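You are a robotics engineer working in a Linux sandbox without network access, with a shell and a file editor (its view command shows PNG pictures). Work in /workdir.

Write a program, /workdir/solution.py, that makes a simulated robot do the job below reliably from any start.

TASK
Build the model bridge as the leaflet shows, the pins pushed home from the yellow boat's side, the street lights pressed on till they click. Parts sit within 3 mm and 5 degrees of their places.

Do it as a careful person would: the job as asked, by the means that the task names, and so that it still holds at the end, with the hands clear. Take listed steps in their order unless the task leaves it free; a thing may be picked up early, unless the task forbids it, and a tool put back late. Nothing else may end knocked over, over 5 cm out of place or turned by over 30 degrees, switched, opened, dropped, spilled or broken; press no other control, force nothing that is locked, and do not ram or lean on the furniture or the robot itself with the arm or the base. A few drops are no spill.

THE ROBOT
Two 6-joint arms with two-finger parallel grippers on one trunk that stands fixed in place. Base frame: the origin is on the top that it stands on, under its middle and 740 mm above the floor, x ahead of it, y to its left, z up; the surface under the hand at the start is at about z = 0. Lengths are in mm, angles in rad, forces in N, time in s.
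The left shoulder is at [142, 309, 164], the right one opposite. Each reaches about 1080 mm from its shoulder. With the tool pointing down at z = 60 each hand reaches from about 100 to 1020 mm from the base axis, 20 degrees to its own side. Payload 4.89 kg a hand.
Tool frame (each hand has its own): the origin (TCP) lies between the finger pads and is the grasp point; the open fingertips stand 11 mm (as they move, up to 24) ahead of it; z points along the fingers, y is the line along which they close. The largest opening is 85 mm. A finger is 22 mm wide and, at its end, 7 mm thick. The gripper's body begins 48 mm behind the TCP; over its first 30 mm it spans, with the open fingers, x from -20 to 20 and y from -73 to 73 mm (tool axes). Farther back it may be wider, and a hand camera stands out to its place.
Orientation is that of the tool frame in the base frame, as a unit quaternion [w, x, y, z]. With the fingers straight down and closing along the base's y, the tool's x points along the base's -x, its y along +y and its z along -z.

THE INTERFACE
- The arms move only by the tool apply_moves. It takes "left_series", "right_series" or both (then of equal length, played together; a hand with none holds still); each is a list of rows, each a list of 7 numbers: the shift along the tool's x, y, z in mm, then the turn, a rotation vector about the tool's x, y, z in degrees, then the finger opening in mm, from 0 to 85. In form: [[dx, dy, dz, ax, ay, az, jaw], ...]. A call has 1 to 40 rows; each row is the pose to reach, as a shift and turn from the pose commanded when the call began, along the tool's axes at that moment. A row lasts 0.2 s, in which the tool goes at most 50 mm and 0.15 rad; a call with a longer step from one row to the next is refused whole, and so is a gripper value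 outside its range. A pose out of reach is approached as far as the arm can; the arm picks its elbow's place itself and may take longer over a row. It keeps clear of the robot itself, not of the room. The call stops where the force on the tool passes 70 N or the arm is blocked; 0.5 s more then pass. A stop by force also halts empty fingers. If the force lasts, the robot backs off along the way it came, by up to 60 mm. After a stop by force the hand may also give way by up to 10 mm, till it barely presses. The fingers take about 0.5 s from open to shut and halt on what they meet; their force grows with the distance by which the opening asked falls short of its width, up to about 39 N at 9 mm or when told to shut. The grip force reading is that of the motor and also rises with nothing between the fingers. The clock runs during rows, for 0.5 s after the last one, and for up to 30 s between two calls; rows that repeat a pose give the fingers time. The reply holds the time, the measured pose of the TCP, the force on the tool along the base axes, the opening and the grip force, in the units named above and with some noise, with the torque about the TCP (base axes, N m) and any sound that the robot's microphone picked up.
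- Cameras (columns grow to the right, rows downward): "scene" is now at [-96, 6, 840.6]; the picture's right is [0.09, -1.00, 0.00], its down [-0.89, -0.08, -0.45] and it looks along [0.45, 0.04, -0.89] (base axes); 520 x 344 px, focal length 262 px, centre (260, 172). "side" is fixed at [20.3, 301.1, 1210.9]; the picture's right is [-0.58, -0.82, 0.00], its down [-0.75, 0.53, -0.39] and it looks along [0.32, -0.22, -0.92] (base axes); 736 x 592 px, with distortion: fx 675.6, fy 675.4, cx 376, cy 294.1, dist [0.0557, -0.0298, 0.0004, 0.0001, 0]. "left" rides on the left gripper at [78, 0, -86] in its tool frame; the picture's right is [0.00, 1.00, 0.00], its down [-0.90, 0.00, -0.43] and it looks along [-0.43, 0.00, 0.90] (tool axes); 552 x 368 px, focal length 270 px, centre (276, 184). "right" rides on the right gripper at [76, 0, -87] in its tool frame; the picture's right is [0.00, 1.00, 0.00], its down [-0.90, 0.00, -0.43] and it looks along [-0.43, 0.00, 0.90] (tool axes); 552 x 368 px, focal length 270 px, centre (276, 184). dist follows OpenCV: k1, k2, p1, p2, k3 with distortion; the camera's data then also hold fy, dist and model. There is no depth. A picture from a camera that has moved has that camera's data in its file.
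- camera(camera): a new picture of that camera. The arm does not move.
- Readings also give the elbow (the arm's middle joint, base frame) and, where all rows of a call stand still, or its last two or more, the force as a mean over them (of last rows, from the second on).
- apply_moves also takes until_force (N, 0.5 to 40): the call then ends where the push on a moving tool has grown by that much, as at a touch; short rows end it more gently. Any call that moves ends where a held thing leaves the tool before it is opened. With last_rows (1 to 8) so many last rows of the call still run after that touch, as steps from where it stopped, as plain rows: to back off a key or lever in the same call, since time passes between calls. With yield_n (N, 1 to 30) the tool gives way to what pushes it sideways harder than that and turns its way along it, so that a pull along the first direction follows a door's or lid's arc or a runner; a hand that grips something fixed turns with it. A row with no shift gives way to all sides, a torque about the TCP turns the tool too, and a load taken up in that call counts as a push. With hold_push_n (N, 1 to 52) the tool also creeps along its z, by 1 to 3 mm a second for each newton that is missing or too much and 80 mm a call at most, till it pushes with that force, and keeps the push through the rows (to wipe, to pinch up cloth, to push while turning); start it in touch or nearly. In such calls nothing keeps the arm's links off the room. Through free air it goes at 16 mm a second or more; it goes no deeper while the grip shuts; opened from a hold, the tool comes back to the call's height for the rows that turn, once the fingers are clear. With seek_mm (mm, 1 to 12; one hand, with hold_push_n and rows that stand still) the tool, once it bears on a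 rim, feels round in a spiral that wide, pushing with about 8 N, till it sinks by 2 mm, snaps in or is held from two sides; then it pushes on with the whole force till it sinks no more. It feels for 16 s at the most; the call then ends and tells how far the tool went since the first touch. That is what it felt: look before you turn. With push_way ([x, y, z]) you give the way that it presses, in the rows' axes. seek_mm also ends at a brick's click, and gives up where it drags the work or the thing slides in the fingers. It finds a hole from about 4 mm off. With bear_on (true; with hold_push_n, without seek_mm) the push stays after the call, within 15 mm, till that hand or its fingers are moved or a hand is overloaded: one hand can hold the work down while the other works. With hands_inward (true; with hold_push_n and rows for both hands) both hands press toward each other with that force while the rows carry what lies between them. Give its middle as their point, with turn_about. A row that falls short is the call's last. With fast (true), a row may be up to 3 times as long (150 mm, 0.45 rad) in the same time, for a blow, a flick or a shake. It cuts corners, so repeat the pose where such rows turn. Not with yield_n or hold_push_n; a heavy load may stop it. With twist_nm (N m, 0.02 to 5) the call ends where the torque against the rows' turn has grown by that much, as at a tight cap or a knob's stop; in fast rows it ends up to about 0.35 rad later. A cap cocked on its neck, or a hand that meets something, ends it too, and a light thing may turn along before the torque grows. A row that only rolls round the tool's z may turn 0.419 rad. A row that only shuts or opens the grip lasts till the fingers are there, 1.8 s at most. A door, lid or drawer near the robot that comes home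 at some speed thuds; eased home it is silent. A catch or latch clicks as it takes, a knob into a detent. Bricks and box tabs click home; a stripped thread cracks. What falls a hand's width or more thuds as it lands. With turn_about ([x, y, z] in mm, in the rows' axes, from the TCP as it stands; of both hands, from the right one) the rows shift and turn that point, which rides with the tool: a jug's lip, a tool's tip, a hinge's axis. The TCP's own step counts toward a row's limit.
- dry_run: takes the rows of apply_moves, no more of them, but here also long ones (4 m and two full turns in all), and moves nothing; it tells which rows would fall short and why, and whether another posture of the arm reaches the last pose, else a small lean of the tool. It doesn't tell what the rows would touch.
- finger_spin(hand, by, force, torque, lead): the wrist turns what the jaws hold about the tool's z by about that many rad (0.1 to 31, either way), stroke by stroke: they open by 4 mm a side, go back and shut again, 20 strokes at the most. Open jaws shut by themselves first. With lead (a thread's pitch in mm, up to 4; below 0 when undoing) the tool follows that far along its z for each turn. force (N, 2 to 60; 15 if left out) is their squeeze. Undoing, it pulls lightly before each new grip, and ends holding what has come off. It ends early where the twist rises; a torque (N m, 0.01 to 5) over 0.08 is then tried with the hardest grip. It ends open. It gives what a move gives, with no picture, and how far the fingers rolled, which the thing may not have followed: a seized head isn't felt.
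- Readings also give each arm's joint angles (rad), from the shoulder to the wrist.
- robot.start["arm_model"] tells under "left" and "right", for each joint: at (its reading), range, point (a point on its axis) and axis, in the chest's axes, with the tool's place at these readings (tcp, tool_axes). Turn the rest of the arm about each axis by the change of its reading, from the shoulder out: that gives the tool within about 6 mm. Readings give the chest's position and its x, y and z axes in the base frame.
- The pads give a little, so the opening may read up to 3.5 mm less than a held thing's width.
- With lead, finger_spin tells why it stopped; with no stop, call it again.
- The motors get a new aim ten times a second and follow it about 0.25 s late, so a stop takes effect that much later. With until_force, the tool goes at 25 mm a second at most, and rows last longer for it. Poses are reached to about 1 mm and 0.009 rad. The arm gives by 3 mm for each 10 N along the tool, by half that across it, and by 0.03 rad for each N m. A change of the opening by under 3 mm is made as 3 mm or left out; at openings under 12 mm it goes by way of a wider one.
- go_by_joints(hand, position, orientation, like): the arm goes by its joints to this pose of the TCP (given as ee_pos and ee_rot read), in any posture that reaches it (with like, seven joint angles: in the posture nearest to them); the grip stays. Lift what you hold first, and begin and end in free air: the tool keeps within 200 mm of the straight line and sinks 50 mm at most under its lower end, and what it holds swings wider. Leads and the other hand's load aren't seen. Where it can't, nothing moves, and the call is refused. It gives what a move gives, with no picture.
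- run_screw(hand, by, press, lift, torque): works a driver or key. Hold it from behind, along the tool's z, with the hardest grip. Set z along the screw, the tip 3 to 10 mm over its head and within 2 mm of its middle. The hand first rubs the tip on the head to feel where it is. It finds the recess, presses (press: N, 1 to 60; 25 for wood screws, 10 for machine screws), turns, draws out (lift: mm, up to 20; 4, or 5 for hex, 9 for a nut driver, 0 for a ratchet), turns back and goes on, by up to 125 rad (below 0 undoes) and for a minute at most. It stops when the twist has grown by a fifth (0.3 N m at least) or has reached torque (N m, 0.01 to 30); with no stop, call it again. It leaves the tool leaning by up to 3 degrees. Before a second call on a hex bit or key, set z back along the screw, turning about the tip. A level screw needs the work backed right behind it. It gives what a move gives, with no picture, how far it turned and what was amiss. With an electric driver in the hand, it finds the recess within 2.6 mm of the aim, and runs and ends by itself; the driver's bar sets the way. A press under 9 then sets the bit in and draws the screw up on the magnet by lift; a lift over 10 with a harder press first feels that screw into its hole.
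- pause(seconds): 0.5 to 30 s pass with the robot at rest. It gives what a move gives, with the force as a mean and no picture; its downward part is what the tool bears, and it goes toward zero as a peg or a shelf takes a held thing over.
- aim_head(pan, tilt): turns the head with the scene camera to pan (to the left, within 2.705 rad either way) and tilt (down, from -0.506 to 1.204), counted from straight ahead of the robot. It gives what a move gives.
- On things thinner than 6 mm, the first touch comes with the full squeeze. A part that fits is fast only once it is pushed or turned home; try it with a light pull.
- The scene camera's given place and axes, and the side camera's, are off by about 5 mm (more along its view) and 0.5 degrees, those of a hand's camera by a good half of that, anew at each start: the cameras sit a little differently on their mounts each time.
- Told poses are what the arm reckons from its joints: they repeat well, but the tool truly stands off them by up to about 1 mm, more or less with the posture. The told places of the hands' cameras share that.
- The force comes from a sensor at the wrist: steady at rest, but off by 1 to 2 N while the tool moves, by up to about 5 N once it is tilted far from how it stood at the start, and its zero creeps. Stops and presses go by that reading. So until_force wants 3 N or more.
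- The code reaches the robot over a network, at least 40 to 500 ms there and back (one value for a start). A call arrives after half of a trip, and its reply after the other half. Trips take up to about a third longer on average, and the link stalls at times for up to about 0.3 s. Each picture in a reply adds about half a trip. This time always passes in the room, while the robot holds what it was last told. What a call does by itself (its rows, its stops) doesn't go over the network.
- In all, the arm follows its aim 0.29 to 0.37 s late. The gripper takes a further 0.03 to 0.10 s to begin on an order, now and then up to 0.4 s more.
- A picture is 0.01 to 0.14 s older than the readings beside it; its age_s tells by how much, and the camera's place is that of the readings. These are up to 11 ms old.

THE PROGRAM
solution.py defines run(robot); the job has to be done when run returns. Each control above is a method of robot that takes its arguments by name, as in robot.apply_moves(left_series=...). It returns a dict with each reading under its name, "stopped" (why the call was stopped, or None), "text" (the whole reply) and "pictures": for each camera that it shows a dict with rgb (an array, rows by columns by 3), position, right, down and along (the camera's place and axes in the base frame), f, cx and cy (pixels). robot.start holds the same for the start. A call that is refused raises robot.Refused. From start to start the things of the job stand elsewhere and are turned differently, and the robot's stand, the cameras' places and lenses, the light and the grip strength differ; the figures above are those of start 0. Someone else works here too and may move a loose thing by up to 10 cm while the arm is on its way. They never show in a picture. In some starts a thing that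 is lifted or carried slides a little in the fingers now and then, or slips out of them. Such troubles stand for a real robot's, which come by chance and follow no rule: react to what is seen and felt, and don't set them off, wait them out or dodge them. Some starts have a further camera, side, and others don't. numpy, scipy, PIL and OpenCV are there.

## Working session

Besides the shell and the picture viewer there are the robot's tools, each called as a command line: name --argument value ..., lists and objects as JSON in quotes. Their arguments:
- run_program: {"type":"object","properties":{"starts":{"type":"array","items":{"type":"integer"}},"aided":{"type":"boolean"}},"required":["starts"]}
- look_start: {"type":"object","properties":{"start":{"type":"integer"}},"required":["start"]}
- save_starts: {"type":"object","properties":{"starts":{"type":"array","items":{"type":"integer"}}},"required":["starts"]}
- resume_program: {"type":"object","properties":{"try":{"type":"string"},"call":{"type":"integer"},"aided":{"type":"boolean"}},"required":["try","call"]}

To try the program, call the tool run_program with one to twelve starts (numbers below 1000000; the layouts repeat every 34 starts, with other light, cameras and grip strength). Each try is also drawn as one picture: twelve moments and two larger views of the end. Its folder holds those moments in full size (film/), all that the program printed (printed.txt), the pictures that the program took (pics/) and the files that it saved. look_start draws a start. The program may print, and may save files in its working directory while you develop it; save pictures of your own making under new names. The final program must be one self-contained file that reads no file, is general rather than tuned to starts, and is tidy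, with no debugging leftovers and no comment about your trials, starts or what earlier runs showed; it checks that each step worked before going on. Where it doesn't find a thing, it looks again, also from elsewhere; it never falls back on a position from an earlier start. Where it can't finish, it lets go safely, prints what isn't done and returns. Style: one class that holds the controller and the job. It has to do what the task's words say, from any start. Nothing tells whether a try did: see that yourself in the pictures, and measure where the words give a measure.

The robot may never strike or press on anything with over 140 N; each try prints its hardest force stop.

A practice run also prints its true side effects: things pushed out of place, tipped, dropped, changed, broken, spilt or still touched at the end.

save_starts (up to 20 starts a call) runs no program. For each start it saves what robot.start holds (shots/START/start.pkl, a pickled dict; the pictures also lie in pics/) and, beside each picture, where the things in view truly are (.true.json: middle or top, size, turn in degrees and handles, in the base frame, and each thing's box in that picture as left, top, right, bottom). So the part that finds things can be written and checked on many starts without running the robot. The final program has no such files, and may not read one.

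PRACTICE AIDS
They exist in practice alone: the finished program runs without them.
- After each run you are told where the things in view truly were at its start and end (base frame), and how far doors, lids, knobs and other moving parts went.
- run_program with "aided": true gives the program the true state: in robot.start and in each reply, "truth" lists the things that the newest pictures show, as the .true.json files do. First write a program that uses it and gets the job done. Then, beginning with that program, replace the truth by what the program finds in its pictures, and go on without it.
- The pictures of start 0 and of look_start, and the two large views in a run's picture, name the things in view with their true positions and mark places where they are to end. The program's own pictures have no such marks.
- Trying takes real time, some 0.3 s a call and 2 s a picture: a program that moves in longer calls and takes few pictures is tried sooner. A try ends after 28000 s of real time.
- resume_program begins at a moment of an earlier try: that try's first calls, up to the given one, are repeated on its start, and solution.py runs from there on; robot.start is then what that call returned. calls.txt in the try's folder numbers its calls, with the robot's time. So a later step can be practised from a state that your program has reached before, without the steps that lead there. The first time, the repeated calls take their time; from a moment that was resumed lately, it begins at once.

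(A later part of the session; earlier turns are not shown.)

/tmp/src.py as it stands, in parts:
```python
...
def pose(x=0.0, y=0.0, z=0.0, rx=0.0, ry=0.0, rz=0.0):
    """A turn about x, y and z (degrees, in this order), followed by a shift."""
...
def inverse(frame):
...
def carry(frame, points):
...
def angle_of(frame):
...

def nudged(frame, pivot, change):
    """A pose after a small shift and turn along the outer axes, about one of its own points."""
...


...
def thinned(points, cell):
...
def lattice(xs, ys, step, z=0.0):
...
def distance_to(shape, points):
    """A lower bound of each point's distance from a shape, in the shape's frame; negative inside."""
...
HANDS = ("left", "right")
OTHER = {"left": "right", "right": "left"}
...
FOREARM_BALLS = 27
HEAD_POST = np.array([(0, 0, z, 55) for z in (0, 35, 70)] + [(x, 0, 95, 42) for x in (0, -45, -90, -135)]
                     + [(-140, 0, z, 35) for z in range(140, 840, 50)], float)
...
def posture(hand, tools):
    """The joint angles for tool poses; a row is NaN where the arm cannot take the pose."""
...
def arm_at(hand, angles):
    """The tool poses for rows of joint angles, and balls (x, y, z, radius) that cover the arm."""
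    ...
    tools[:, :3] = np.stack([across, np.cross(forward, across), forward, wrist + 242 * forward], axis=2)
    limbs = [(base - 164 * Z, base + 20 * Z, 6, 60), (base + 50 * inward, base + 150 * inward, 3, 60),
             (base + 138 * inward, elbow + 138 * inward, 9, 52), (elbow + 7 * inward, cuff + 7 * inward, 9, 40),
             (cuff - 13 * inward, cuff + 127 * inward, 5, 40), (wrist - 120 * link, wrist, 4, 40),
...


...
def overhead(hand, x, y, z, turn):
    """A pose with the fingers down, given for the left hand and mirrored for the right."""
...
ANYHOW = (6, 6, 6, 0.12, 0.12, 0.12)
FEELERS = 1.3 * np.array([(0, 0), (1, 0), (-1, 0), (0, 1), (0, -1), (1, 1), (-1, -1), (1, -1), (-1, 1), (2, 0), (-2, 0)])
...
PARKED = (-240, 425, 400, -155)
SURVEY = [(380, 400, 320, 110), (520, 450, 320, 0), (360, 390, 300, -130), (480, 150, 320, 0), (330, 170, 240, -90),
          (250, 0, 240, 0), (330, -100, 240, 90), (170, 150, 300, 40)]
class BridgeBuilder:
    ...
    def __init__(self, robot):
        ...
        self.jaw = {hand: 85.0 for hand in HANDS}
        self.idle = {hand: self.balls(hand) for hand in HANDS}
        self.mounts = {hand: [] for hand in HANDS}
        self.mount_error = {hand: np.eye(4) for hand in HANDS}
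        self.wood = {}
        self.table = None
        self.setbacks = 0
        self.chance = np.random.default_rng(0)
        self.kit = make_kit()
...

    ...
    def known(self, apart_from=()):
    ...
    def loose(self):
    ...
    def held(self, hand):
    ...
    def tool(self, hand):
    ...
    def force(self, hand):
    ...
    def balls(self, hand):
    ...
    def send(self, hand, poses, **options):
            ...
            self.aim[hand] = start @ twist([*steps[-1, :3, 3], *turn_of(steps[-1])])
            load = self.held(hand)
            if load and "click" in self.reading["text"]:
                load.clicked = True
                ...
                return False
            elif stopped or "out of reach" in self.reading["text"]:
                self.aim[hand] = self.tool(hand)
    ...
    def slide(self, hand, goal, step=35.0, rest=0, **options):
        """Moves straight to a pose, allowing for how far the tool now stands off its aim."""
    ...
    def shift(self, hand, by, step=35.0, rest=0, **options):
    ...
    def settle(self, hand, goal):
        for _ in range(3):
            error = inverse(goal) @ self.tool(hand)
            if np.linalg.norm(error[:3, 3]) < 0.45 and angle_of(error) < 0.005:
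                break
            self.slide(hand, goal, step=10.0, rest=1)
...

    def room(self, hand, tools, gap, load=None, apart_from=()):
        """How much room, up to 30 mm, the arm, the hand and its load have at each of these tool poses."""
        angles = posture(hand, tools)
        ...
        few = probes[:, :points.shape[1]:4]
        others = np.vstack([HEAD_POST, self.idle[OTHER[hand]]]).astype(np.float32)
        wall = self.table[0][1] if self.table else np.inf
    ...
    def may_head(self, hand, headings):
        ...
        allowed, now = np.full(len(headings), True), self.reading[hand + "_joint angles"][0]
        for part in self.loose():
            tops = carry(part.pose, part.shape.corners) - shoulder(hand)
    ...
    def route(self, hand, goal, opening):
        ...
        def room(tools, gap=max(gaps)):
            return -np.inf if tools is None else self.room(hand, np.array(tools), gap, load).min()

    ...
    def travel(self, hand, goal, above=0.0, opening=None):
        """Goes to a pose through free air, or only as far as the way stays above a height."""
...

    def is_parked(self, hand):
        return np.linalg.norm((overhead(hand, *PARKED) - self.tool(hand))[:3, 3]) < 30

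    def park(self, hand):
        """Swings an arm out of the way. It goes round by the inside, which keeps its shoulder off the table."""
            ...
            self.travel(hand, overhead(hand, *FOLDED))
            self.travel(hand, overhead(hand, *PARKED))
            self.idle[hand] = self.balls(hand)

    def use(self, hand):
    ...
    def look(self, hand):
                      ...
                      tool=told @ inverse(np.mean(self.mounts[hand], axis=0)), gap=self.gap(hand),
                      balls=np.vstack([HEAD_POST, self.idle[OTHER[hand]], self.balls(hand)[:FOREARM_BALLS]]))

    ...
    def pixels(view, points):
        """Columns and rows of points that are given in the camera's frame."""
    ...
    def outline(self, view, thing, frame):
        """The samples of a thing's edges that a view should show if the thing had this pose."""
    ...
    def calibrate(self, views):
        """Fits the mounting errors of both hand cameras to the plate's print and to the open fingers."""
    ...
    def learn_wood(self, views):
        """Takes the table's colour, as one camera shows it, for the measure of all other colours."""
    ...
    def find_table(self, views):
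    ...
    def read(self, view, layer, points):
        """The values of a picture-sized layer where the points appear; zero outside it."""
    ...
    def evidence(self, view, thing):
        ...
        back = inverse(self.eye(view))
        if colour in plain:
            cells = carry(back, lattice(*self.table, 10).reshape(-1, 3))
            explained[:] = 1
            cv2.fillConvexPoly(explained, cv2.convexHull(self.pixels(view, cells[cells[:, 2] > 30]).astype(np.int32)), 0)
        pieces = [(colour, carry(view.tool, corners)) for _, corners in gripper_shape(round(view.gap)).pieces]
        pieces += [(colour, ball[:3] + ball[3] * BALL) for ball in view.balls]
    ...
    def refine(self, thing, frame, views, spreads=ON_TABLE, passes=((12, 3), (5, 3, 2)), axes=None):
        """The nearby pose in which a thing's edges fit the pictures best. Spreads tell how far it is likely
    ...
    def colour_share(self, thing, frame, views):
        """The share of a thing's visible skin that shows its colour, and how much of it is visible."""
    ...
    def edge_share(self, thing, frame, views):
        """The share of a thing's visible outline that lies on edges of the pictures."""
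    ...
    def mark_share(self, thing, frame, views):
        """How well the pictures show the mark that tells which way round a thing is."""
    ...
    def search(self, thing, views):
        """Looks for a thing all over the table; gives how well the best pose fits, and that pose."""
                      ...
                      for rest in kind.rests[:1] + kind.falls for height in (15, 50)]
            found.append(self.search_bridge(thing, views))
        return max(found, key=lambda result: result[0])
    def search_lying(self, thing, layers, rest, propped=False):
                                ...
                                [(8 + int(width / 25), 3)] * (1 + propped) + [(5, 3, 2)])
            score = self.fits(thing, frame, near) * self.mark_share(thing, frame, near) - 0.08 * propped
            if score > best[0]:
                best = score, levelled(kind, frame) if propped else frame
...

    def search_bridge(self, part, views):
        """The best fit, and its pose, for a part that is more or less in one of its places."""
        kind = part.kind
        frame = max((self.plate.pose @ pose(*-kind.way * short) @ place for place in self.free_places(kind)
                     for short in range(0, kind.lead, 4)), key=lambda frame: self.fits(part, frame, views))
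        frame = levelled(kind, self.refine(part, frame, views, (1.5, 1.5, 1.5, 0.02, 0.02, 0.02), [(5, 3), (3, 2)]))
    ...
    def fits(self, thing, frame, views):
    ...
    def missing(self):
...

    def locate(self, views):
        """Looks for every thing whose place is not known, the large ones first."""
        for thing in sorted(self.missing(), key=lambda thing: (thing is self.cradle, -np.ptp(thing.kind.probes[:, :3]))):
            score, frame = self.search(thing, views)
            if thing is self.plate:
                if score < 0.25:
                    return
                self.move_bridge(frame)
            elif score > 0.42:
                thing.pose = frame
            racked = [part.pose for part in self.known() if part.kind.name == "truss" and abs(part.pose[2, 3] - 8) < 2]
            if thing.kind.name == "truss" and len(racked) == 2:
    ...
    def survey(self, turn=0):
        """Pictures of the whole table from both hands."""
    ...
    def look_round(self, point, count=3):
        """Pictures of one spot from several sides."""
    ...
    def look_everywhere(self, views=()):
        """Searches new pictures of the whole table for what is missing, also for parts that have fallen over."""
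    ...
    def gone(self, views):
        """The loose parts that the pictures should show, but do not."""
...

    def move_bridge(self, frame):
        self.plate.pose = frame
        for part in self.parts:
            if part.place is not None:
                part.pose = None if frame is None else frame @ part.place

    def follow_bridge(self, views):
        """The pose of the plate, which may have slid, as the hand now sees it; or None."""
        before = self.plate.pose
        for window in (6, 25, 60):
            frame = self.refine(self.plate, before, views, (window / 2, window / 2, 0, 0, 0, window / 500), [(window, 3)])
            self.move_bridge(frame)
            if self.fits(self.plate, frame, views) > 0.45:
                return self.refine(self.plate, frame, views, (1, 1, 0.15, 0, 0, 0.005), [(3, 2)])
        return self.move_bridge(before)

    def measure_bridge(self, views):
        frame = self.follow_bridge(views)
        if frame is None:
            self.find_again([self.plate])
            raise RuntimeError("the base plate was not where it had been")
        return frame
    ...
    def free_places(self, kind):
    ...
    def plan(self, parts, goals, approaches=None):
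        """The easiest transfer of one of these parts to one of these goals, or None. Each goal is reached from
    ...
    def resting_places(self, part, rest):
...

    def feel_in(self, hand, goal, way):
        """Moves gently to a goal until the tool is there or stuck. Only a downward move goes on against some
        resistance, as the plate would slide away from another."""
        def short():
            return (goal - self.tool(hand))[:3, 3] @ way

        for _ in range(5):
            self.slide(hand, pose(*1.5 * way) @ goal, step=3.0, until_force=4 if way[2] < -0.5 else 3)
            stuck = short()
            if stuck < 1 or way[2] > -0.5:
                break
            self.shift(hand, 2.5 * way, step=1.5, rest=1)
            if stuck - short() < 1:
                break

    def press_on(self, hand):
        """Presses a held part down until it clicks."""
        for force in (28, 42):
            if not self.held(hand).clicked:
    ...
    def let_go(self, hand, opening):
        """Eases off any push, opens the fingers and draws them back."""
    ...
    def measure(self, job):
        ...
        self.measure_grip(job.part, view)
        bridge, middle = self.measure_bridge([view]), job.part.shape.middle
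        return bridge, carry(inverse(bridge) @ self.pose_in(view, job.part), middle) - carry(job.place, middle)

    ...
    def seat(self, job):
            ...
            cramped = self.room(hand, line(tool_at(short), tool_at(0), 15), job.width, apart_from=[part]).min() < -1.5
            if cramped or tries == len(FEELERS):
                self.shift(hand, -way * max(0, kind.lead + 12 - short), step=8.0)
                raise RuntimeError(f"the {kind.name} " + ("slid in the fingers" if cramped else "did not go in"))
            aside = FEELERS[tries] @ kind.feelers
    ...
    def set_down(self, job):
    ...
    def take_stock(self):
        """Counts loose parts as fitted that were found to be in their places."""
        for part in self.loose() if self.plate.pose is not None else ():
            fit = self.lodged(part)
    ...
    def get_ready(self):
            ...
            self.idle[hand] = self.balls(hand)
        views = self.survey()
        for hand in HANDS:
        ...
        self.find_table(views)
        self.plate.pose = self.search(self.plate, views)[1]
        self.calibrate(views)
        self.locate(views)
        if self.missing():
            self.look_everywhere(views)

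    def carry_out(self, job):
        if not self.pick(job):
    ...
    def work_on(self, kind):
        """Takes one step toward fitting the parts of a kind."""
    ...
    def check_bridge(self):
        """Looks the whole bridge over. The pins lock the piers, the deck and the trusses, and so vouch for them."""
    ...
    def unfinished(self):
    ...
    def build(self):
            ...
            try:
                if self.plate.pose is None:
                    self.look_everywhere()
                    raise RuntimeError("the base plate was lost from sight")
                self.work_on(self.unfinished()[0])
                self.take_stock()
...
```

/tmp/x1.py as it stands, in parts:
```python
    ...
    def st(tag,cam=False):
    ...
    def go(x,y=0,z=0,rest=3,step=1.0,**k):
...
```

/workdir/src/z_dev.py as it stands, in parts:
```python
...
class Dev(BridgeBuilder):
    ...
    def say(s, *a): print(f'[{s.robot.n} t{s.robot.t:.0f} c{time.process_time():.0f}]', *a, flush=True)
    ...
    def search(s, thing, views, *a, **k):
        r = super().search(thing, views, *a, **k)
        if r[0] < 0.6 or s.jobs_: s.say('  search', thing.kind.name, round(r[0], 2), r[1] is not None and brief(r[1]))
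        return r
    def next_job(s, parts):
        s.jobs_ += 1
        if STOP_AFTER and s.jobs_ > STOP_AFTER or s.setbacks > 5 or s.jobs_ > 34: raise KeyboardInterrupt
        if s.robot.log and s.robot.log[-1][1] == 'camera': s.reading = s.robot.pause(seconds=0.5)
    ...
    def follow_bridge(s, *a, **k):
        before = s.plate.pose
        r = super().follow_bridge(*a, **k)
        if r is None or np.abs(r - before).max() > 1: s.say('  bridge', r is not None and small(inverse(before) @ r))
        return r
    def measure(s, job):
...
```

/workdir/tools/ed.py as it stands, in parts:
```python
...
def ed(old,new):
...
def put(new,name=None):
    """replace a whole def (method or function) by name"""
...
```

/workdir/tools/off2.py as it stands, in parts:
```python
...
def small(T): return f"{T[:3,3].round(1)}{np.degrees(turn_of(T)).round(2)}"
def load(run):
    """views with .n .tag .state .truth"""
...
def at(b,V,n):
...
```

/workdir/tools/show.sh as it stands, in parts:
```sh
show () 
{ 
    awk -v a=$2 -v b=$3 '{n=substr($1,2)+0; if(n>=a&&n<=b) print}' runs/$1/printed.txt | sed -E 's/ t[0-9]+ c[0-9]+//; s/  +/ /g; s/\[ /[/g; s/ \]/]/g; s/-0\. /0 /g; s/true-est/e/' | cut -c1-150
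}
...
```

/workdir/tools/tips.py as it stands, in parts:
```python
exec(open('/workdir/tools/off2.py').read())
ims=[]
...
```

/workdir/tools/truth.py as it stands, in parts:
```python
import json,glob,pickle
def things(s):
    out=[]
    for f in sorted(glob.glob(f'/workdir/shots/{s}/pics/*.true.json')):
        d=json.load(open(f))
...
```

```bash
cd /workdir && export OMP_NUM_THREADS=1; python tools/pics.py 013_start3:542+ 013_start31:548+ 013_start1:200 013_start1:425; source tools/show.sh; brief 013_start31 520 600 | cut -c1-170; brief 013_start1 51 262 | grep -v '^\[[0-9]*\] s ' | cut -c1-150
```

```text
 o [1. 0.3 -0.5] e[-0.2 0.4 0.6] y-0.3 t0
[523] sits True brace [-0.6 -0.2 0.][0. 0 -0.2] 0.89 e [0.7 0.6 0.] y-0.5 t0
[524] JOB brace right from [633.4 -354.8 0.][0. 0. 176.9] to place[0. 68. 114.][0. 0. 180.] grasp [5.2 0. 29.4][180. 15. 0.] room 6.0
[534] picked True moved [0.1 -0.8 0.][0. 0. -0.1] e [-0.3 0 0.] y0.2 t0 gap 14.0
[538] FIND AGAIN [('brace', array([606.5, -284.3, 163.7]))]
[546] search brace 0.77 [653.8 -290.1 45.][-2.7 90. 0.]
[547] JOB None
[595] search brace 0.69 [633.6 -353.8 0.][0. 0. 177.4]
[595] END
[51] JOB pier left from [234.5 606.1 0.][0. 0. -110.2] to place[0. 95. 16.][0. 0. 180.] grasp [0 0. 35.5][180. 0. 0.] room 12.0
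[69] picked True moved [-0.1 0. 0.][0. 0. -0.1] e [-0.5 0.8 0.] y0.3 t0 gap 31.9
[73] FIND AGAIN [('pier', array([311.6, 528.9, 115.3]))]
[81] bridge [-1.1 -0.4 -0.][0. 0. -0.1]
[81] search pier 0.67 [262.9 582.7 0.][0. 0. -115.7]
[82] JOB pier left from [262.9 582.7 0.][0. 0. -115.7] to place[0 95. 16.][0. 0. 180.] grasp [0 0. 35.5][180. 0. 0.] room 12.0
[87] FIND AGAIN [('pier', array([265.2, 582.5, 0.])), ('pier', array([265.2, 582.5, 0.]))]
[95] search pier 0.63 [311. 598.4 0.][0. 0. -115.1]
[95] picked False moved [-35. 36.5 0.][0. 0. 0.7] False gap 85.0
[96] JOB pier left from [311. 598.4 0.][0. 0. -115.1] to place[0 95. 16.][0. 0. 180.] grasp [0 0. 35.5][180. 0. 0.] room 12.0
[109] picked True moved [0.1 0 0.][0. 0. -0.1] e [0.1 0.7 0.] y0.2 t0 gap 31.9
 o [-0.1 0.1 25.6] e[-0.2 0.2 0.5] y0.1 t1
[122] sits True pier [0. 0.6 0.][0. 0.3 -0.] 0.63 e [0.3 0.3 0.] y-0.0 t0
[123] JOB pier right from [202.1 437.9 0.][0. 0. -105.] to place[0. -95. 16.][0. 0. 180.] grasp [-14. 0. 35.5][180. 0. 0.] room 3.0
[140] FIND AGAIN [('pier', array([202. , 437.6, 0.]))]
[145] search pier 0.6 [202.2 437.7 0.][0. 0. -105.]
[146] JOB pier right from [202.2 437.7 0.][0. 0. -105.] to place[0. -95. 16.][0. 0. 180.] grasp [40.6 4.1 55.4][180. 15. 90.] room 2.0
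[159] picked True moved [0 0.7 0.][0. 0. 0.1] e [-0.8 0.4 0.] y-0.2 t0 gap 12.9
 o [1.5 0.9 25.3] e[-0.7 0.4 0.8] y0.1 t0
[170] sits True pier [-0.2 -0.1 -0.][-0.1 0 0.2] 0.7 e [-0.2 0.2 0.] y0.1 t0
[171] JOB deck left from [478.7 158.8 0.][0. 0. 163.] to place[0. 0. 42.][0. 0. 0.] grasp [0 0 24.][180. 0. 90.] room 10.0
[189] picked True moved [0 0.8 0.][0. 0. -0.] e [-0.5 1. 0.] y0.1 t0 gap 50.1
[192] FIND AGAIN [('deck', array([478.8, 157.9, 39.7]))]
[200] search deck 0.79 [479.6 159.2 0.][0. 0. -17.1]
[201] JOB deck left from [479.6 159.2 0.][0. 0. -17.1] to place[0. 0. 42.][0. 0. 180.] grasp [0 0 24.][180. 0. -90.] room 10.0
[211] picked True moved [-0.1 -1.2 0.][0. 0. -0.] e [-0.2 0.9 0.] y0.1 t0 gap 50.1
 o [-0.1 -1.9 23.4] e[-0.4 0.4 0.7] y-0.2 t0
[225] sits True deck [-0.8 0.1 -0.][-0.2 0. 0.1] 0.75 e [0.6 0.5 0.] y-0.0 t0
[226] JOB truss left from [470.3 425.9 8.][0. 0. 179.9] to place[29.6 0. 36.][0. 0. 0.] grasp [0 0 90.4][180. 0. 90.] room 30.0
[240] picked True moved [0.3 1.9 0.][0. 0. 0.1] e [0 1.9 0.] y0.1 t0 gap 8.1
 o [-0.3 0. 34.4] e[-1. -1.6 0.7] y0.3 t0
[254] sits True truss [0.2 0.3 0.][0. 0. -0.2] 0.81 e [-0.1 -0.6 0.] y-0.1 t0
[255] JOB truss right from [-50.1 -89.1 8.][0. 0. 1.7] to place[-29.6 0. 36.][0. 0. 0.] grasp [0 0 90.4][180. 0. -90.] room 7.0
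```

View /tmp/o.png

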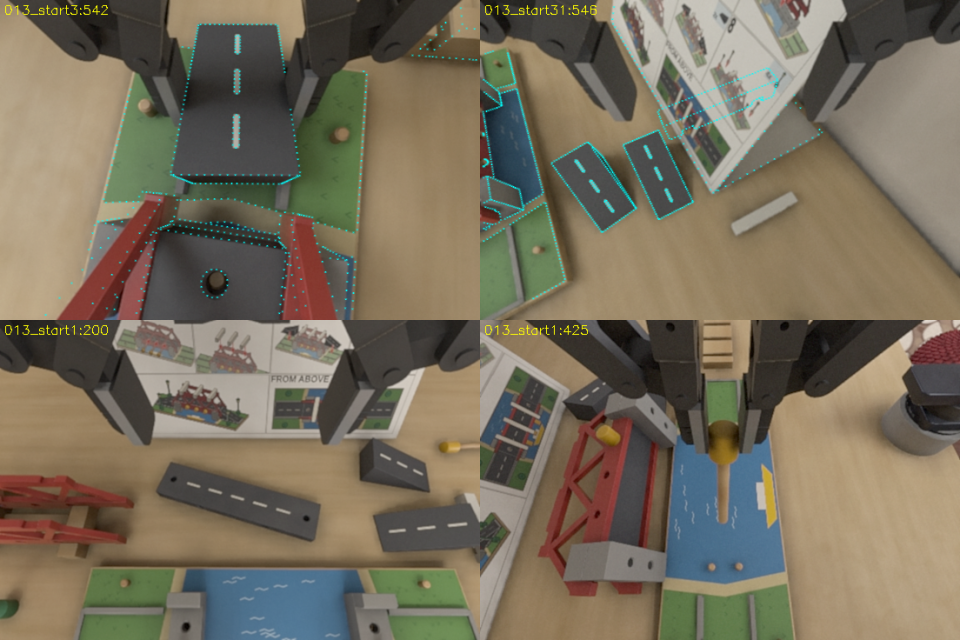

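```bash
cd /workdir && export OMP_NUM_THREADS=1 && cat > /tmp/e.py <<'E'
exec(open('tools/ed.py').read())
# arms
ed('''        self.idle = {hand: self.balls(hand) for hand in HANDS}
''','')
ed('''            self.idle[hand] = self.balls(hand)
        views = self.survey()''','''        views = self.survey()''')
ed('''            self.travel(hand, overhead(hand, *PARKED))
            self.idle[hand] = self.balls(hand)
''','''            self.travel(hand, overhead(hand, *PARKED))
''')
ed('self.idle[OTHER[hand]], self.balls(hand)[:FOREARM_BALLS]','self.balls(OTHER[hand]), self.balls(hand)[:FOREARM_BALLS]')
ed('''SURVEY = [''','''PARKED_BALLS = {hand: arm_at(hand, posture(hand, overhead(hand, *PARKED)[None]))[1][0] for hand in HANDS}
SURVEY = [''')
ed('''    def room(self, hand, tools, gap, load=None, apart_from=()):
        """How much room, up to 30 mm, the arm, the hand and its load have at each of these tool poses."""''',
'''    def room(self, hand, tools, gap, load=None, apart_from=(), other_arm=None):
        """How much room, up to 30 mm, the arm, the hand and its load have at each of these tool poses. The other
        arm is taken to be parked, unless its balls are given."""''')
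ed('np.vstack([HEAD_POST, self.idle[OTHER[hand]]]).astype','np.vstack([HEAD_POST, PARKED_BALLS[OTHER[hand]] if other_arm is None else other_arm]).astype')
ed('''        load = self.held(hand)
        start, gaps =''','''        load, other_arm = self.held(hand), self.balls(OTHER[hand])
        start, gaps =''')
ed('self.room(hand, np.array(tools), gap, load).min()','self.room(hand, np.array(tools), gap, load, (), other_arm).min()')
put('''
    def is_parked(self, hand):
        return self.reading[hand + "_joint angles"][0] > np.radians(140)
''')
ed('''limbs = [(base - 164 * Z, base + 20 * Z, 6, 60), (base + 50 * inward, base + 150 * inward, 3, 60),
''','''limbs = [(base - 164 * Z, base - 127 * Z, 2, 72), (base - 90 * Z, base + 20 * Z, 4, 62),
             (base + 50 * inward, base + 150 * inward, 3, 60),
''')
ed('''if load and "click" in self.reading["text"]:''','''if load and any(sound in self.reading["text"] for sound in ("snap", "click")):''')
ed('''            elif stopped or "out of reach" in self.reading["text"]:''',
'''            elif stopped or "out of reach" in self.reading["text"] and not near(self.tool(hand), self.aim[hand], 4):''')
ed('''            error = inverse(goal) @ self.tool(hand)
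            if np.linalg.norm(error[:3, 3]) < 0.45 and angle_of(error) < 0.005:
                break''','''            if near(self.tool(hand), goal, 0.5):
                break''')
ed('''def nudged(''','''def agree(first, second, slack):
    """Whether two poses lie within some mm, and as many hundredths of a radian, of each other."""
    return np.linalg.norm((first - second)[:3, 3]) < slack and angle_of(inverse(first) @ second) < slack / 100


def nudged(''')
ed('not near(self.tool(hand), self.aim[hand], 4)','not agree(self.tool(hand), self.aim[hand], 4)')
ed('if near(self.tool(hand), goal, 0.5)','if agree(self.tool(hand), goal, 0.55)')
# finding
ed('''        if colour in plain:
            cells = carry(back, lattice(*self.table, 10).reshape(-1, 3))
            explained[:] = 1
            cv2.fillConvexPoly(explained, cv2.convexHull(self.pixels(view, cells[cells[:, 2] > 30]).astype(np.int32)), 0)
''','''        cells = carry(back, lattice(*self.table, 10).reshape(-1, 3))
        explained[:] = 1
        cv2.fillConvexPoly(explained, cv2.convexHull(self.pixels(view, cells[cells[:, 2] > 30]).astype(np.int32)), 0)
''')
ed('''            score = self.fits(thing, frame, near) * self.mark_share(thing, frame, near) - 0.08 * propped
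            if score > best[0]:''','''            score = self.fits(thing, frame, near) * self.mark_share(thing, frame, near) - 0.08 * propped
            if score > best[0] and self.is_possible(thing, frame, near):''')
ed('''    def search_bridge(''','''    def is_possible(self, thing, frame, views):
        """Whether a thing in this pose would be on the table, outside the known things, and in fair sight."""
        points = carry(frame, thing.shape.skin[:, :3])
        inside = max((np.mean(distance_to(other.shape, carry(inverse(other.pose), points)) < -2)
                      for other in self.known([thing]) if other.hand is None), default=0)
        on_table = all(low + 10 < at < high - 10 for at, (low, high) in zip(carry(frame, thing.kind.focus), self.table))
        return on_table and inside < 0.15 and self.colour_share(thing, frame, views)[1] > 0.8

    def search_bridge(''')
ed('''for place in self.free_places(kind)
                     for short in range(0, kind.lead, 4)), key=lambda frame: self.fits(part, frame, views))''',
'''for place in self.free_places(kind)
                     for short in range(0, kind.lead, 4)), key=lambda frame: self.fits(part, frame, views))''')
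put('''
    def locate(self, views):
        """Looks for every thing whose place is not known, the large ones first."""
        for thing in sorted(self.missing(), key=lambda thing: (thing is self.cradle, -np.ptp(thing.kind.probes[:, :3]))):
            score, frame = self.search(thing, views)
            if score > 0.42:
                thing.pose = frame
            racked = [part.pose for part in self.known() if part.kind.name == "truss" and abs(part.pose[2, 3] - 8) < 2]
            if thing.kind.name == "truss" and len(racked) == 2:
                self.rack.pose = racked[0] @ pose((inverse(racked[0]) @ racked[1])[0, 3] / 2, 0, -8)
''')
put('''
    def find_again(self, parts):
        """Finds parts that are not where they were: first near that place, then all over the table."""
        spots = thinned(np.array([carry(part.pose, part.kind.focus) * (1, 1, 0) for part in parts]), 150)
        views = [view for spot in spots for view in self.look_round(spot)]
        if not self.follow_bridge(views):
            self.find_plate()
        lost = [(part, part.pose) for part in [*parts, *self.gone(views)]]
        for part, _ in lost:
            part.pose = part.place = None
        self.locate(views)
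        if any(part.pose is None for part, _ in lost):
            self.look_everywhere(views)
        for part, before in lost:
            part.hard_to_see = part.pose is not None and np.linalg.norm((part.pose - before)[:3, 3]) < 4
''')
put('''
    def move_bridge(self, frame):
        self.plate.pose = frame
        for part in self.parts:
            if part.place is not None:
                part.pose = frame @ part.place
''')
put('''
    def follow_bridge(self, views):
        """Measures the plate, which may have slid. Gives False if the pictures should show it, but do not."""
        plate, before = self.plate, self.plate.pose
        score, best = 0.3, before
        shown = sum(len(self.outline(view, plate, before)) for view in views)
        for window, doubt in ((6, 0), (25, 0.15), (60, 0.25)):
            if score < 0.45 and shown > 3 * window:
                spreads = window / 2, window / 2, 0, 0, 0, window / 500
                self.move_bridge(self.refine(plate, before, views, spreads, [(window, 3)]))
                score, best = max((score, best), (self.edge_share(plate, plate.pose, views) - doubt, plate.pose), key=FIRST)
        self.move_bridge(best)
        self.plate_in_doubt |= score <= 0.3 and shown > 120
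        return not self.plate_in_doubt
''')
E
python /tmp/e.py; sed -i "/for h in HANDS: b.idle/d" tools/off2.py; cat > /tmp/d.py <<'E'
exec(open('tools/off2.py').read())
R={}
for s in (3,17,20,31,2):
    b,V=load(f'runs/013_start{s}')
    for v in V:
        if v.tag!='measure' or s==2 and v.n>278: continue
        at(b,V,v.n); p=b.held(v.hand); P=b.plate
        f=b.refine(P,P.pose,[v],(3,3,0,0,0,.012),[(6,3)])
        R.setdefault(p.kind.name,[]).append((len(b.outline(v,P,f)),b.edge_share(P,f,[v]),b.colour_share(P,f,[v])[0],np.abs(f-P.pose).max(),s,v.n))
    del V
for k,x in R.items():
    x=np.array(x); print(k,len(x),np.percentile(x[:,:4],[0,10,50,100],axis=0).T.round(2).tolist(),x[x[:,1].argmin()])
E
python /tmp/d.py
```

```text
pier 20 [[125.0, 128.8, 149.5, 168.0], [0.88, 0.89, 0.93, 0.96], [0.84, 0.85, 0.87, 0.88], [0.03, 0.1, 0.24, 0.93]] [152.     0.88   0.86   0.93   3.   118.  ]
deck 10 [[79.0, 80.8, 86.5, 103.0], [0.84, 0.86, 0.93, 0.95], [0.56, 0.59, 0.63, 0.68], [0.05, 0.08, 0.31, 0.83]] [ 85.     0.84   0.62   0.17  31.   134.  ]
truss 25 [[56.0, 63.8, 132.0, 153.0], [0.88, 0.91, 0.94, 0.95], [0.55, 0.57, 0.69, 0.95], [0.04, 0.1, 0.23, 1.96]] [ 61.     0.88   0.95   0.16  20.   180.  ]
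pin 113 [[1.0, 112.2, 124.0, 145.0], [0.24, 0.87, 0.91, 0.95], [0.6, 0.67, 0.73, 1.0], [0.0, 0.07, 0.26, 1.62]] [  1.     0.24   1.     0.     2.   277.  ]
brace 23 [[45.0, 190.0, 199.0, 238.0], [0.83, 0.87, 0.95, 0.96], [0.76, 0.76, 0.78, 0.94], [0.09, 0.11, 0.22, 0.61]] [ 50.     0.83   0.94   0.33   3.   485.  ]
ramp 19 [[57.0, 58.8, 68.0, 84.0], [0.69, 0.71, 0.91, 0.92], [0.67, 0.94, 0.95, 1.0], [0.08, 0.16, 0.28, 0.72]] [ 84.     0.69   0.67   0.72   3.   542.  ]
street light 12 [[60.0, 61.7, 79.0, 102.0], [0.83, 0.85, 0.9, 0.93], [0.7, 0.7, 0.89, 0.95], [0.1, 0.12, 0.78, 1.25]] [ 68.     0.83   0.71   0.99  17.   607.  ]
```

```bash
cd /workdir && export OMP_NUM_THREADS=1 && cat > /tmp/e.py <<'E'
exec(open('tools/ed.py').read())
put('''
    def follow_bridge(self, views):
        """Measures the plate, which may have slid. It counts as lost if the pictures should show it, but do not."""
        plate, before = self.plate, self.plate.pose
        if sum(len(self.outline(view, plate, before)) for view in views) < 30:
            return
        for window, needed in ((6, 0.55), (20, 0.7), (50, 0.7)):
            spreads = window / 2, window / 2, 0, 0, 0, window / 500
            self.move_bridge(self.refine(plate, before, views, spreads, [(window, 3)]))
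            self.plate_lost = self.edge_share(plate, plate.pose, views) < needed
            if not self.plate_lost:
                return
        self.move_bridge(before)
''')
put('''
    def find_plate(self):
        views = self.survey()
        self.follow_bridge(views)
        if self.plate_lost:
            score, frame = self.search(self.plate, views)
            if score > 0.25:
                self.move_bridge(frame)
                self.follow_bridge(views)
        if self.plate_lost:
            raise RuntimeError("the base plate was not found")
''','measure_bridge')
ed('''        if not self.follow_bridge(views):
            self.find_plate()
''','''        self.follow_bridge(views)
''')
ed('''        self.table = None
''','''        self.table = None
        self.plate_lost = False
''')
ed('''        bridge, middle = self.measure_bridge([view]), job.part.shape.middle
''','''        self.follow_bridge([view])
        if self.plate_lost:
            raise RuntimeError("the base plate was not where it had been")
        bridge = self.refine(self.plate, self.plate.pose, [view], (1, 1, 0.15, 0, 0, 0.005), [(3, 2)])
        middle = job.part.shape.middle
''')
ed('''                if self.plate.pose is None:
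                    self.look_everywhere()
                    raise RuntimeError("the base plate was lost from sight")
''','''                if self.plate_lost:
                    self.find_plate()
''')
ed('for part in self.loose() if self.plate.pose is not None else ():','for part in self.loose():')
ed('''        self.plate.pose = self.search(self.plate, views)[1]
''','''        self.plate.pose = self.search(self.plate, views)[1]
        if self.plate.pose is None:
            views += self.survey(turn=40)
            self.plate.pose = self.search(self.plate, views)[1]
        if self.plate.pose is None:
            raise RuntimeError("the base plate was not found")
''')
ed('''            found.append(self.search_bridge(thing, views))''','''            found += [self.search_bridge(thing, views)] if self.free_places(kind) else []''')
put('''
    def feel_in(self, hand, goal, way):
        """Moves gently to a goal until the tool is there or stuck. A touch may be a mere graze, so each one is
        followed by a slow, short push. Sideways pushes stay light, as the plate would slide away from them."""
        def short():
            return (goal - self.tool(hand))[:3, 3] @ way

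        downward, unloaded, last_touch = way[2] < -0.5, self.force(hand) @ way, np.inf
        for _ in range(6):
            self.slide(hand, pose(*(0.7 + 0.8 * downward) * way) @ goal, step=3.0, until_force=3 + downward)
            touch = short()
            if touch < 1 or last_touch - touch < 4 and not downward:
                break
            last_touch = touch
            self.shift(hand, min(2.5, touch + 1) * way, step=1.0, rest=2)
            if touch - short() < 1 or unloaded - self.force(hand) @ way > 2 and not downward:
                break
''')
ed('''            if cramped or tries == len(FEELERS):
                self.shift(hand, -way * max(0, kind.lead + 12 - short), step=8.0)
''','''            if cramped or tries == len(FEELERS):
''')
put('''
    def draw_out(self, job):
        """Draws a held part back out of its place, as far as it has gone in."""
        kind = job.part.kind
        way = self.plate.pose[:3, :3] @ kind.way
        offset = (self.tool(job.hand) - self.plate.pose @ job.place @ job.part.grasp)[:3, 3]
        if np.linalg.norm(np.cross(offset, way)) < 15:
            self.shift(job.hand, -way * max(0, kind.lead + 12 + offset @ way), step=8.0)

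    def recover(self, job):
        """After a setback, leaves the hand empty and clear and the part at a known place."""
        hand, part = job.hand, job.part
        part.failed.append((hand, self.tool(hand)))
        if part.hand and job.place is not None:
            with suppress(RuntimeError):
                self.draw_out(job)
        for drop, rest in itertools.product((0, 4, 12, 30), [part.kind.upright] + part.kind.falls):
            with suppress(RuntimeError):
                back = part.hand and self.plan([part], self.resting_places(part, pose(z=drop) @ rest))
                if back:
                    self.set_down(back)
        if self.jaw[hand] == 0:
            with suppress(RuntimeError):
                self.let_go(hand, min(job.opening, job.release))
        if part.place is None and part.pose is not None:
            part.fallen = True
            self.find_again([part])
''','recover')
put('''
    def fit_everything(self):
        for _ in range(70):
            if self.setbacks > 14 or not self.unfinished():
                break
            try:
                if self.plate_lost:
                    self.find_plate()
                self.work_on(self.unfinished()[0])
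                self.take_stock()
                if not self.unfinished():
                    self.check_bridge()
                    self.take_stock()
            except RuntimeError as setback:
                print(f"Setback: {setback}.")
                self.setbacks += 4

    def build(self):
        try:
            self.get_ready()
            self.fit_everything()
        except RuntimeError as setback:
            print(f"Stopped: {setback}.")
        for hand in HANDS:
            with suppress(RuntimeError):
                self.park(hand)
        left = [f"{len(self.free_places(kind))} x {kind.name}" for kind in self.unfinished()]
        print("Not fitted: " + ", ".join(left) + "." if left else "The bridge is built.")
''','build')
ed('''        r = super().follow_bridge(*a, **k)
        if r is None or np.abs(r - before).max() > 1: s.say('  bridge', r is not None and small(inverse(before) @ r))
        return r''','''        super().follow_bridge(*a, **k); r = s.plate.pose
        if s.plate_lost or np.abs(r - before).max() > 1.5: s.say('  bridge', s.plate_lost and 'LOST' or small(inverse(before) @ r))''')
ed("if r[0] < 0.6 or s.jobs_:","if r[0] < 0.5 or s.jobs_:")
ed("s.setbacks > 5","s.setbacks > 7")
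E
python /tmp/e.py; cat > tools/t_survey.py <<'E'
exec(open('/workdir/tools/off2.py').read())
for run in sys.argv[1:]:
    b,V=load(run); V=[v for v in V if v.tag=='survey' and v.state['table'] is None]; s=int(run.split('start')[1])
    for h in HANDS: b.learn_wood([v for v in V if v.hand==h])
    b.find_table(V); b.plate.pose=b.search(b.plate,V)[1]; b.calibrate(V)
    sc=[]; o=b.search
    def spy(t,v):
        r=o(t,v); sc.append((round(r[0],2),t.kind.name)); return r
    b.search=spy; b.locate(V); E=[]
    for t in true_things(s%34):
        E.append((round(min(np.linalg.norm(carry(p.pose,p.shape.middle)-t['centre']) for p in b.known() if p.kind.name.split()[-1]==t['name'].split()[-1]),1),t['name'].split()[-1]))
    print(s,len(V),[t.kind.name for t in b.missing()],*[f'{a} {c}' for a,c in sorted(sc)[:3]],'| err',*[f'{a} {c}' for a,c in sorted(E)[-2:]],flush=True)
E
(timeout 550 python tools/t_survey.py runs/013_start{1,5,3,8,14} & timeout 550 python tools/t_survey.py runs/013_start{2,17,20,27,31}; wait); cat tools/t_fall.py
```

```text
2 16 [] 0.59 pin 0.6 pier 0.61 truss | err 1.5 pin 1.5 truss
1 16 [] 0.56 pier 0.56 truss 0.56 truss | err 0.8 deck 1.1 pier
17 16 [] 0.61 pin 0.62 pin 0.67 truss | err 1.4 pin 1.7 pin
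5 16 [] 0.64 truss 0.65 street light 0.67 pin | err 1.2 ramp 1.3 light
20 16 [] 0.63 pin 0.65 truss 0.66 pin | err 1.5 truss 6.2 pin
3 16 [] 0.55 pin 0.6 pin 0.6 truss | err 1.4 pin 1.5 pin
27 16 [] 0.53 pin 0.62 pin 0.65 brace | err 1.2 pin 1.3 light
8 16 [] 0.63 street light 0.64 pier 0.65 truss | err 1.2 brace 1.2 ramp
31 16 [] 0.52 pin 0.56 pin 0.6 cradle | err 1.7 brace 6.4 pin
14 16 [] 0.67 pin 0.7 cradle 0.7 pin | err 1.1 brace 1.3 pin
exec(open('tools/off2.py').read())
ims=[]
for a in sys.argv[1:]:
    r,n,name=a.split(':'); n=int(n); b,V=load('runs/'+r); W=[v for v in V if v.n>n and v.tag=='look_round'][:3]; set_state(b,W[0].state)
    spot=np.mean([v.tool[:3,3] for v in W],0)
    p=min([p for p in b.known() if name in p.kind.name],key=lambda p:np.linalg.norm((p.pose[:3,3]-spot)[:2])); p.pose=p.place=None; p.fallen=True
    t0=time.time(); o=b.search_lying
    def sl(*a,**k):
        x=o(*a,**k); print(round(x[0],2),end=' '); return x
    b.search_lying=sl
    s,F=b.search(p,W); c=carry(F,p.shape.middle); print('\n',r,round(s,2),c,F[2,:3],round(time.time()-t0,1),'s',min([(t['centre'],t['tilt']) for v in W for t in v.truth if name in t['name']]+[([999]*3,0)],key=lambda t:np.linalg.norm(t[0]-c)))
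    ims.append(np.vstack([crop(b,v,p,2,170,170,F) for v in W[:2]]))
cv2.imwrite('/tmp/a.png',np.hstack(ims)[...,::-1])
```

```bash
cd /workdir && export OMP_NUM_THREADS=1 && timeout 500 python tools/t_fall.py 013_start31:538:brace 013_start27:100:pier 013_start1:73:pier; grep -n "slipped" runs/01[0-2]*/printed.txt | cut -c1-80; source tools/show.sh; brief 013_start20 625 690 | cut -c1-150;  brief 013_start14 177 247 | cut -c1-150
```

```text
0.7 0.36 0.36 0.55 0.62 0.6 0.62 0.24 0.6 0.6 0.48 0.48 
 013_start31 0.7 [ 633.16 -353.19    9.  ] [0. 0. 1.] 5.5 s ([633.0, -353.0, 9.0], 0)
0.68 0.31 0.21 0.49 0.6 0.6 0.6 0.0 0.6 0.58 0.41 0.16 
 013_start27 0.68 [270.87 518.88  24.  ] [0. 0. 1.] 3.9 s ([271.0, 520.0, 24.0], 0)
0.67 0.18 0.2 0.48 0.59 0.59 0.59 0.25 0.59 0.59 0.41 0.41 
 013_start1 0.67 [262.92 582.73  24.  ] [0. 0. 1.] 6.4 s ([263.0, 583.0, 24.0], 0)
runs/012_start27/printed.txt:52:Setback: the truss slipped out of the fingers.
runs/012_start31/printed.txt:90:Setback: the pin slipped out of the fingers.
runs/012_start8/printed.txt:12:Setback: the pier slipped out of the fingers.
[627] s 3.4 F [-2.8 -1.2 4.7] o [1.1 0.6 3.6] e[-0.7 -0.6 0.3] y0.3 t0
[633] s 0.1 F [0. 0.8 0.1] o [-0.3 0.1 0.] e[-0.3 -1.2 -0.2] y-0.1 t0
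[637] sits True ramp [0.2 0.1 0.][0. 0. 0.3] 0.82 e [-0.6 -1.3 0.] y0.3 t0
[638] JOB ramp right from [441.7 -235.9 0.][0. 0. 174.4] to place[0. 162. 16.][0. 0. 0.] grasp [0 -12. 31.][180. 0. 90.] room 4.0
[651] picked True moved [-0.1 0. 0.][0. 0. -0.] e [-0.8 -0.1 0.] y-0.4 t0 gap 49.9
 o [-3.7 23. 5.2] e[0.3 -1.1 -0.3] y-0.0 t2
 o [-0.3 0.9 10.1] e[-0.2 -1. -0.3] y-0.1 t0
[668] s 2.2 F [-1.1 -0.6 3.4] o [0.3 1. 2.4] e[0.4 -1.2 0.5] y0.0 t1
[672] s 0.9 F [-0.3 -1.1 2.6] o [-0.2 1. 1.] e[-0.1 -1.1 0.8] y0.1 t2
[676] sits True ramp [-0.1 0.2 0.][0. 0 0.] 0.74 e [-0.3 0 2.] y0.2 t2
[677] JOB street light left from [304.6 231.8 0.][0. 0. -165.5] to place[57. 172. 16.][0. 0. -60.] grasp [-4.7 8.2 28.8][180. -35. -60.] room 3.0
[177] JOB pin right from [154.9 -232.6 8.9][0. 4.1 -171.7] to place[-33.6 -46. 51.][0. 0. 0.] grasp [-26.2 0. 19.3][180. -30. 0.] room 4.0
[195] picked True moved [-0.4 0. -0.][0 0. 0.] e [-0.1 -0.6 -0.] y0.7 t4 gap 18.2
[199] bridge [1.1 1. 0.1][0. 0. -0.1]
 o [-83.9 0.4 -0.2] e[-1.4 -0.5 0.1] y0.4 t2
[203] s 11.3 F [-0.6 1.3 0.] o [-69.6 0.3 0.1] e[-0.9 -1.2 -0.1] y0.1 t2
[209] s 12.1 F [-0.2 1.3 -0.4] o [-69.6 0.1 1.3] e[-1.4 -1.1 -1.4] y-0.2 t3
[215] s 3.5 F [-0.5 1.3 -0.3] o [-61.2 0.4 -2.] e[-0.6 -1.1 0.9] y-0.2 t4
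[220] s 24.4 F [0.5 0.7 0.7] o [-23.9 0 -0.7] e[-0.6 -0.6 0.6] y-0.6 t4
[223] s 22.2 F [0.6 0.6 0.5] o [-22.5 0.2 -1.3] e[-1. -1.1 1.2] y-0.0 t4
[229] s 14.9 F [0.7 0.5 0.3] o [-15. 1.4 -0.4] e[-0.7 -1.3 0.2] y-1.0 t4
[234] s 7.9 F [1. -1.8 0.7] o [-7.5 1.6 -0.4] e[-1.2 -1.1 0.2] y-1.1 t5
[236] s 7.6 F [0.9 -2.4 0.2] o [-7.2 1.7 0.2] e[-1.4 -1.4 -0.4] y-1.0 t5
[242] s -1.0 F [-1.8 0.6 0.3] o [0.6 -1.3 -4.1] e[-0.3 -0.2 3.8] y-0.0 t5
[246] sits True pin [0.7 -0.6 0.][0. 0 -0.] 0.84 e [0.2 -1.3 0.] y-0.1 t4
[247] JOB pin right from [415.6 -544.1 8.9][0. 4.1 165.1] to place[-33.6 0. 51.][0. 0. 0.] grasp [-22.1 0. 19.4][180. -20. 0.] room 3.0
```

```bash
cd /workdir && python - <<'E'
s=open('/tmp/x1.py').read()
s=s[:s.index("    go(-3)")]+'''    go(-6); go(-6,0,-5); st('back',1)
    go(6,0,-5,0,3,until_force=3); st('touch',1)
    for i in range(3):
        b.shift(h,2.5*X,step=1.0,rest=2); st('push',1)
    b.shift(h,-4*X,rest=2); st('back',1); b.shift(h,5*Z,rest=2)
    b.shift(h,20*X,step=1.5,until_force=3); st('slow',1)
    b.shift(h,-20*X,step=4,rest=2); st('back')
    b.shift(h,20*X,step=3,until_force=5); st('5N',1)
'''
open('/tmp/x2.py','w').write(s)
E
python mk.py dev extra=/tmp/x2.py; cat > /tmp/d.py <<'E'
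exec(open('tools/off2.py').read())
b,V=load('runs/013_start20'); W=[v for v in V if v.n==676 or 715<v.n<725]; at(b,V,720)
p=[p for p in b.parts if p.kind.name=='ramp' and p.place[1,3]>0][0]
f=b.refine(p,p.pose,W,ANYHOW,[(8,3),(5,3,2)]); print(len(W),small(inverse(p.pose)@f),b.fits(p,f,W))
E
python /tmp/d.py
```

```text
1775 lines
4 [-0.5  1.8  2. ][ 1.35 -0.05  0.41] 0.8221292493297789
```

resume_program --try "013_start3" --call 232 --aided true

```text
start 3: the program ran to its end; ended at 549 s after 19 calls; force stops 0; side effects: br pin1 is still touched; picture: runs/015_start3/film.png
truly, at the start (base frame, mm): grey pier middle [620.0, 444.0, 24.0], turned 174.0 degrees; grey pier middle [228.0, 459.0, 24.0], turned 51.0 degrees; black road deck middle [469.0, 167.0, 9.0], turned -89.0 degrees; red truss middle [475.0, 436.0, 52.0], turned -86.0 degrees; red truss middle [427.0, 432.0, 52.0], turned -86.0 degrees; yellow-headed pin middle [155.0, -190.0, 7.0], turned 118.0 degrees; yellow-headed pin middle [488.0, -401.0, 7.0], turned 152.0 degrees; yellow-headed pin middle [390.0, -393.0, 7.0], turned -173.0 degrees; white cross brace middle [130.0, -118.0, 9.0], turned 65.0 degrees; white cross brace middle [382.0, -229.0, 9.0], turned -14.0 degrees; white cross brace middle [608.0, -138.0, 9.0], turned -90.0 degrees; black ramp middle [475.0, -15.0, 22.0], turned -19.0 degrees; black ramp middle [536.0, -242.0, 22.0], turned 78.0 degrees; green street light middle [352.0, 472.0, 44.0], turned 115.0 degrees; green street light middle [298.0, 544.0, 44.0], turned 67.0 degrees; green street light middle [461.0, -244.0, 44.0], turned 85.0 degrees
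truly, at the end (base frame, mm): grey pier middle [319.0, 209.0, 40.0], turned 91.0 degrees; grey pier middle [322.0, 20.0, 40.0], turned -89.0 degrees; black road deck middle [321.0, 115.0, 51.0], turned -89.0 degrees; red truss middle [292.0, 114.0, 80.0], turned 91.0 degrees; red truss middle [350.0, 115.0, 80.0], turned 91.0 degrees; yellow-headed pin middle [244.0, 69.0, 52.0], turned -90.0 degrees; yellow-headed pin middle [488.0, -401.0, 7.0], turned 152.0 degrees; yellow-headed pin middle [390.0, -393.0, 7.0], turned -173.0 degrees; white cross brace middle [130.0, -118.0, 9.0], turned 65.0 degrees; white cross brace middle [382.0, -229.0, 9.0], turned -14.0 degrees; white cross brace middle [608.0, -138.0, 9.0], turned -90.0 degrees; black ramp middle [475.0, -15.0, 22.0], turned -19.0 degrees; black ramp middle [536.0, -242.0, 22.0], turned 78.0 degrees; green street light middle [352.0, 472.0, 44.0], turned 115.0 degrees; green street light middle [298.0, 544.0, 44.0], turned 67.0 degrees; green street light middle [461.0, -244.0, 44.0], turned 85.0 degrees
back [-6.2  0.  -4.8] [ 0.2 -1.   0. ] [140.   0.  40.] deck[316. 115.  51.]t0 truss[286. 115.  80.]t0 truss[345. 114.  80.]t0 pin[233.  69.  46.]t2
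touch [-2.7  0.4 -5.3] [ 0.1 -1.3  0.3] [190.  20.  30.] deck[317. 114.  51.]t0 truss[288. 115.  80.]t0 truss[346. 114.  80.]t0 pin[237.  69.  46.]t2
push [-1.5  0.9 -5.2] [-2.  -1.3  0.4] [150. 120.  10.] deck[317. 115.  51.]t0 truss[288. 115.  80.]t0 truss[346. 114.  80.]t0 pin[238.  69.  46.]t2
push [ 0.4  0.5 -5.1] [-6.  -2.   0.5] [190.  50. -10.] deck[319. 114.  51.]t0 truss[290. 114.  80.]t0 truss[348. 114.  80.]t0 pin[240.  69.  46.]t2
push [ 3.1  0.5 -5. ] [-6.2 -1.6  0. ] [140.  20. -20.] deck[321. 114.  51.]t0 truss[292. 114.  80.]t0 truss[350. 114.  80.]t0 pin[242.  69.  47.]t2
back [ 0.9  0.  -5. ] [ 0.4 -1.6 -0.3] [240.  20.  60.] deck[321. 114.  51.]t0 truss[292. 114.  80.]t0 truss[350. 114.  80.]t0 pin[240.  68.  47.]t2
slow [ 5.4  0.1 -0.3] [ 0.8 -1.7 -0.6] [210.  60.  30.] deck[321. 114.  51.]t0 truss[291. 114.  80.]t0 truss[350. 114.  80.]t0 pin[245.  68.  51.]t2
back [-14.7   0.5   0.5] [ 0.  -0.7 -0.6] [120. -50.  10.] 
5N [5.1 0.3 0. ] [-1.  -1.  -0.5] [120.  20.  20.] deck[321. 115.  51.]t0 truss[292. 114.  80.]t0 truss[350. 115.  80.]t0 pin[244.  69.  52.]t2
```

```bash
cd /workdir; sed -E 's/  +/ /g' runs/015*/printed.txt
```

```text
back [-6.2 0. -4.8] [ 0.2 -1. 0. ] [140. 0. 40.] deck[316. 115. 51.]t0 truss[286. 115. 80.]t0 truss[345. 114. 80.]t0 pin[233. 69. 46.]t2
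touch [-2.7 0.4 -5.3] [ 0.1 -1.3 0.3] [190. 20. 30.] deck[317. 114. 51.]t0 truss[288. 115. 80.]t0 truss[346. 114. 80.]t0 pin[237. 69. 46.]t2
push [-1.5 0.9 -5.2] [-2. -1.3 0.4] [150. 120. 10.] deck[317. 115. 51.]t0 truss[288. 115. 80.]t0 truss[346. 114. 80.]t0 pin[238. 69. 46.]t2
push [ 0.4 0.5 -5.1] [-6. -2. 0.5] [190. 50. -10.] deck[319. 114. 51.]t0 truss[290. 114. 80.]t0 truss[348. 114. 80.]t0 pin[240. 69. 46.]t2
push [ 3.1 0.5 -5. ] [-6.2 -1.6 0. ] [140. 20. -20.] deck[321. 114. 51.]t0 truss[292. 114. 80.]t0 truss[350. 114. 80.]t0 pin[242. 69. 47.]t2
back [ 0.9 0. -5. ] [ 0.4 -1.6 -0.3] [240. 20. 60.] deck[321. 114. 51.]t0 truss[292. 114. 80.]t0 truss[350. 114. 80.]t0 pin[240. 68. 47.]t2
slow [ 5.4 0.1 -0.3] [ 0.8 -1.7 -0.6] [210. 60. 30.] deck[321. 114. 51.]t0 truss[291. 114. 80.]t0 truss[350. 114. 80.]t0 pin[245. 68. 51.]t2
back [-14.7 0.5 0.5] [ 0. -0.7 -0.6] [120. -50. 10.] 
5N [5.1 0.3 0. ] [-1. -1. -0.5] [120. 20. 20.] deck[321. 115. 51.]t0 truss[292. 114. 80.]t0 truss[350. 115. 80.]t0 pin[244. 69. 52.]t2
```

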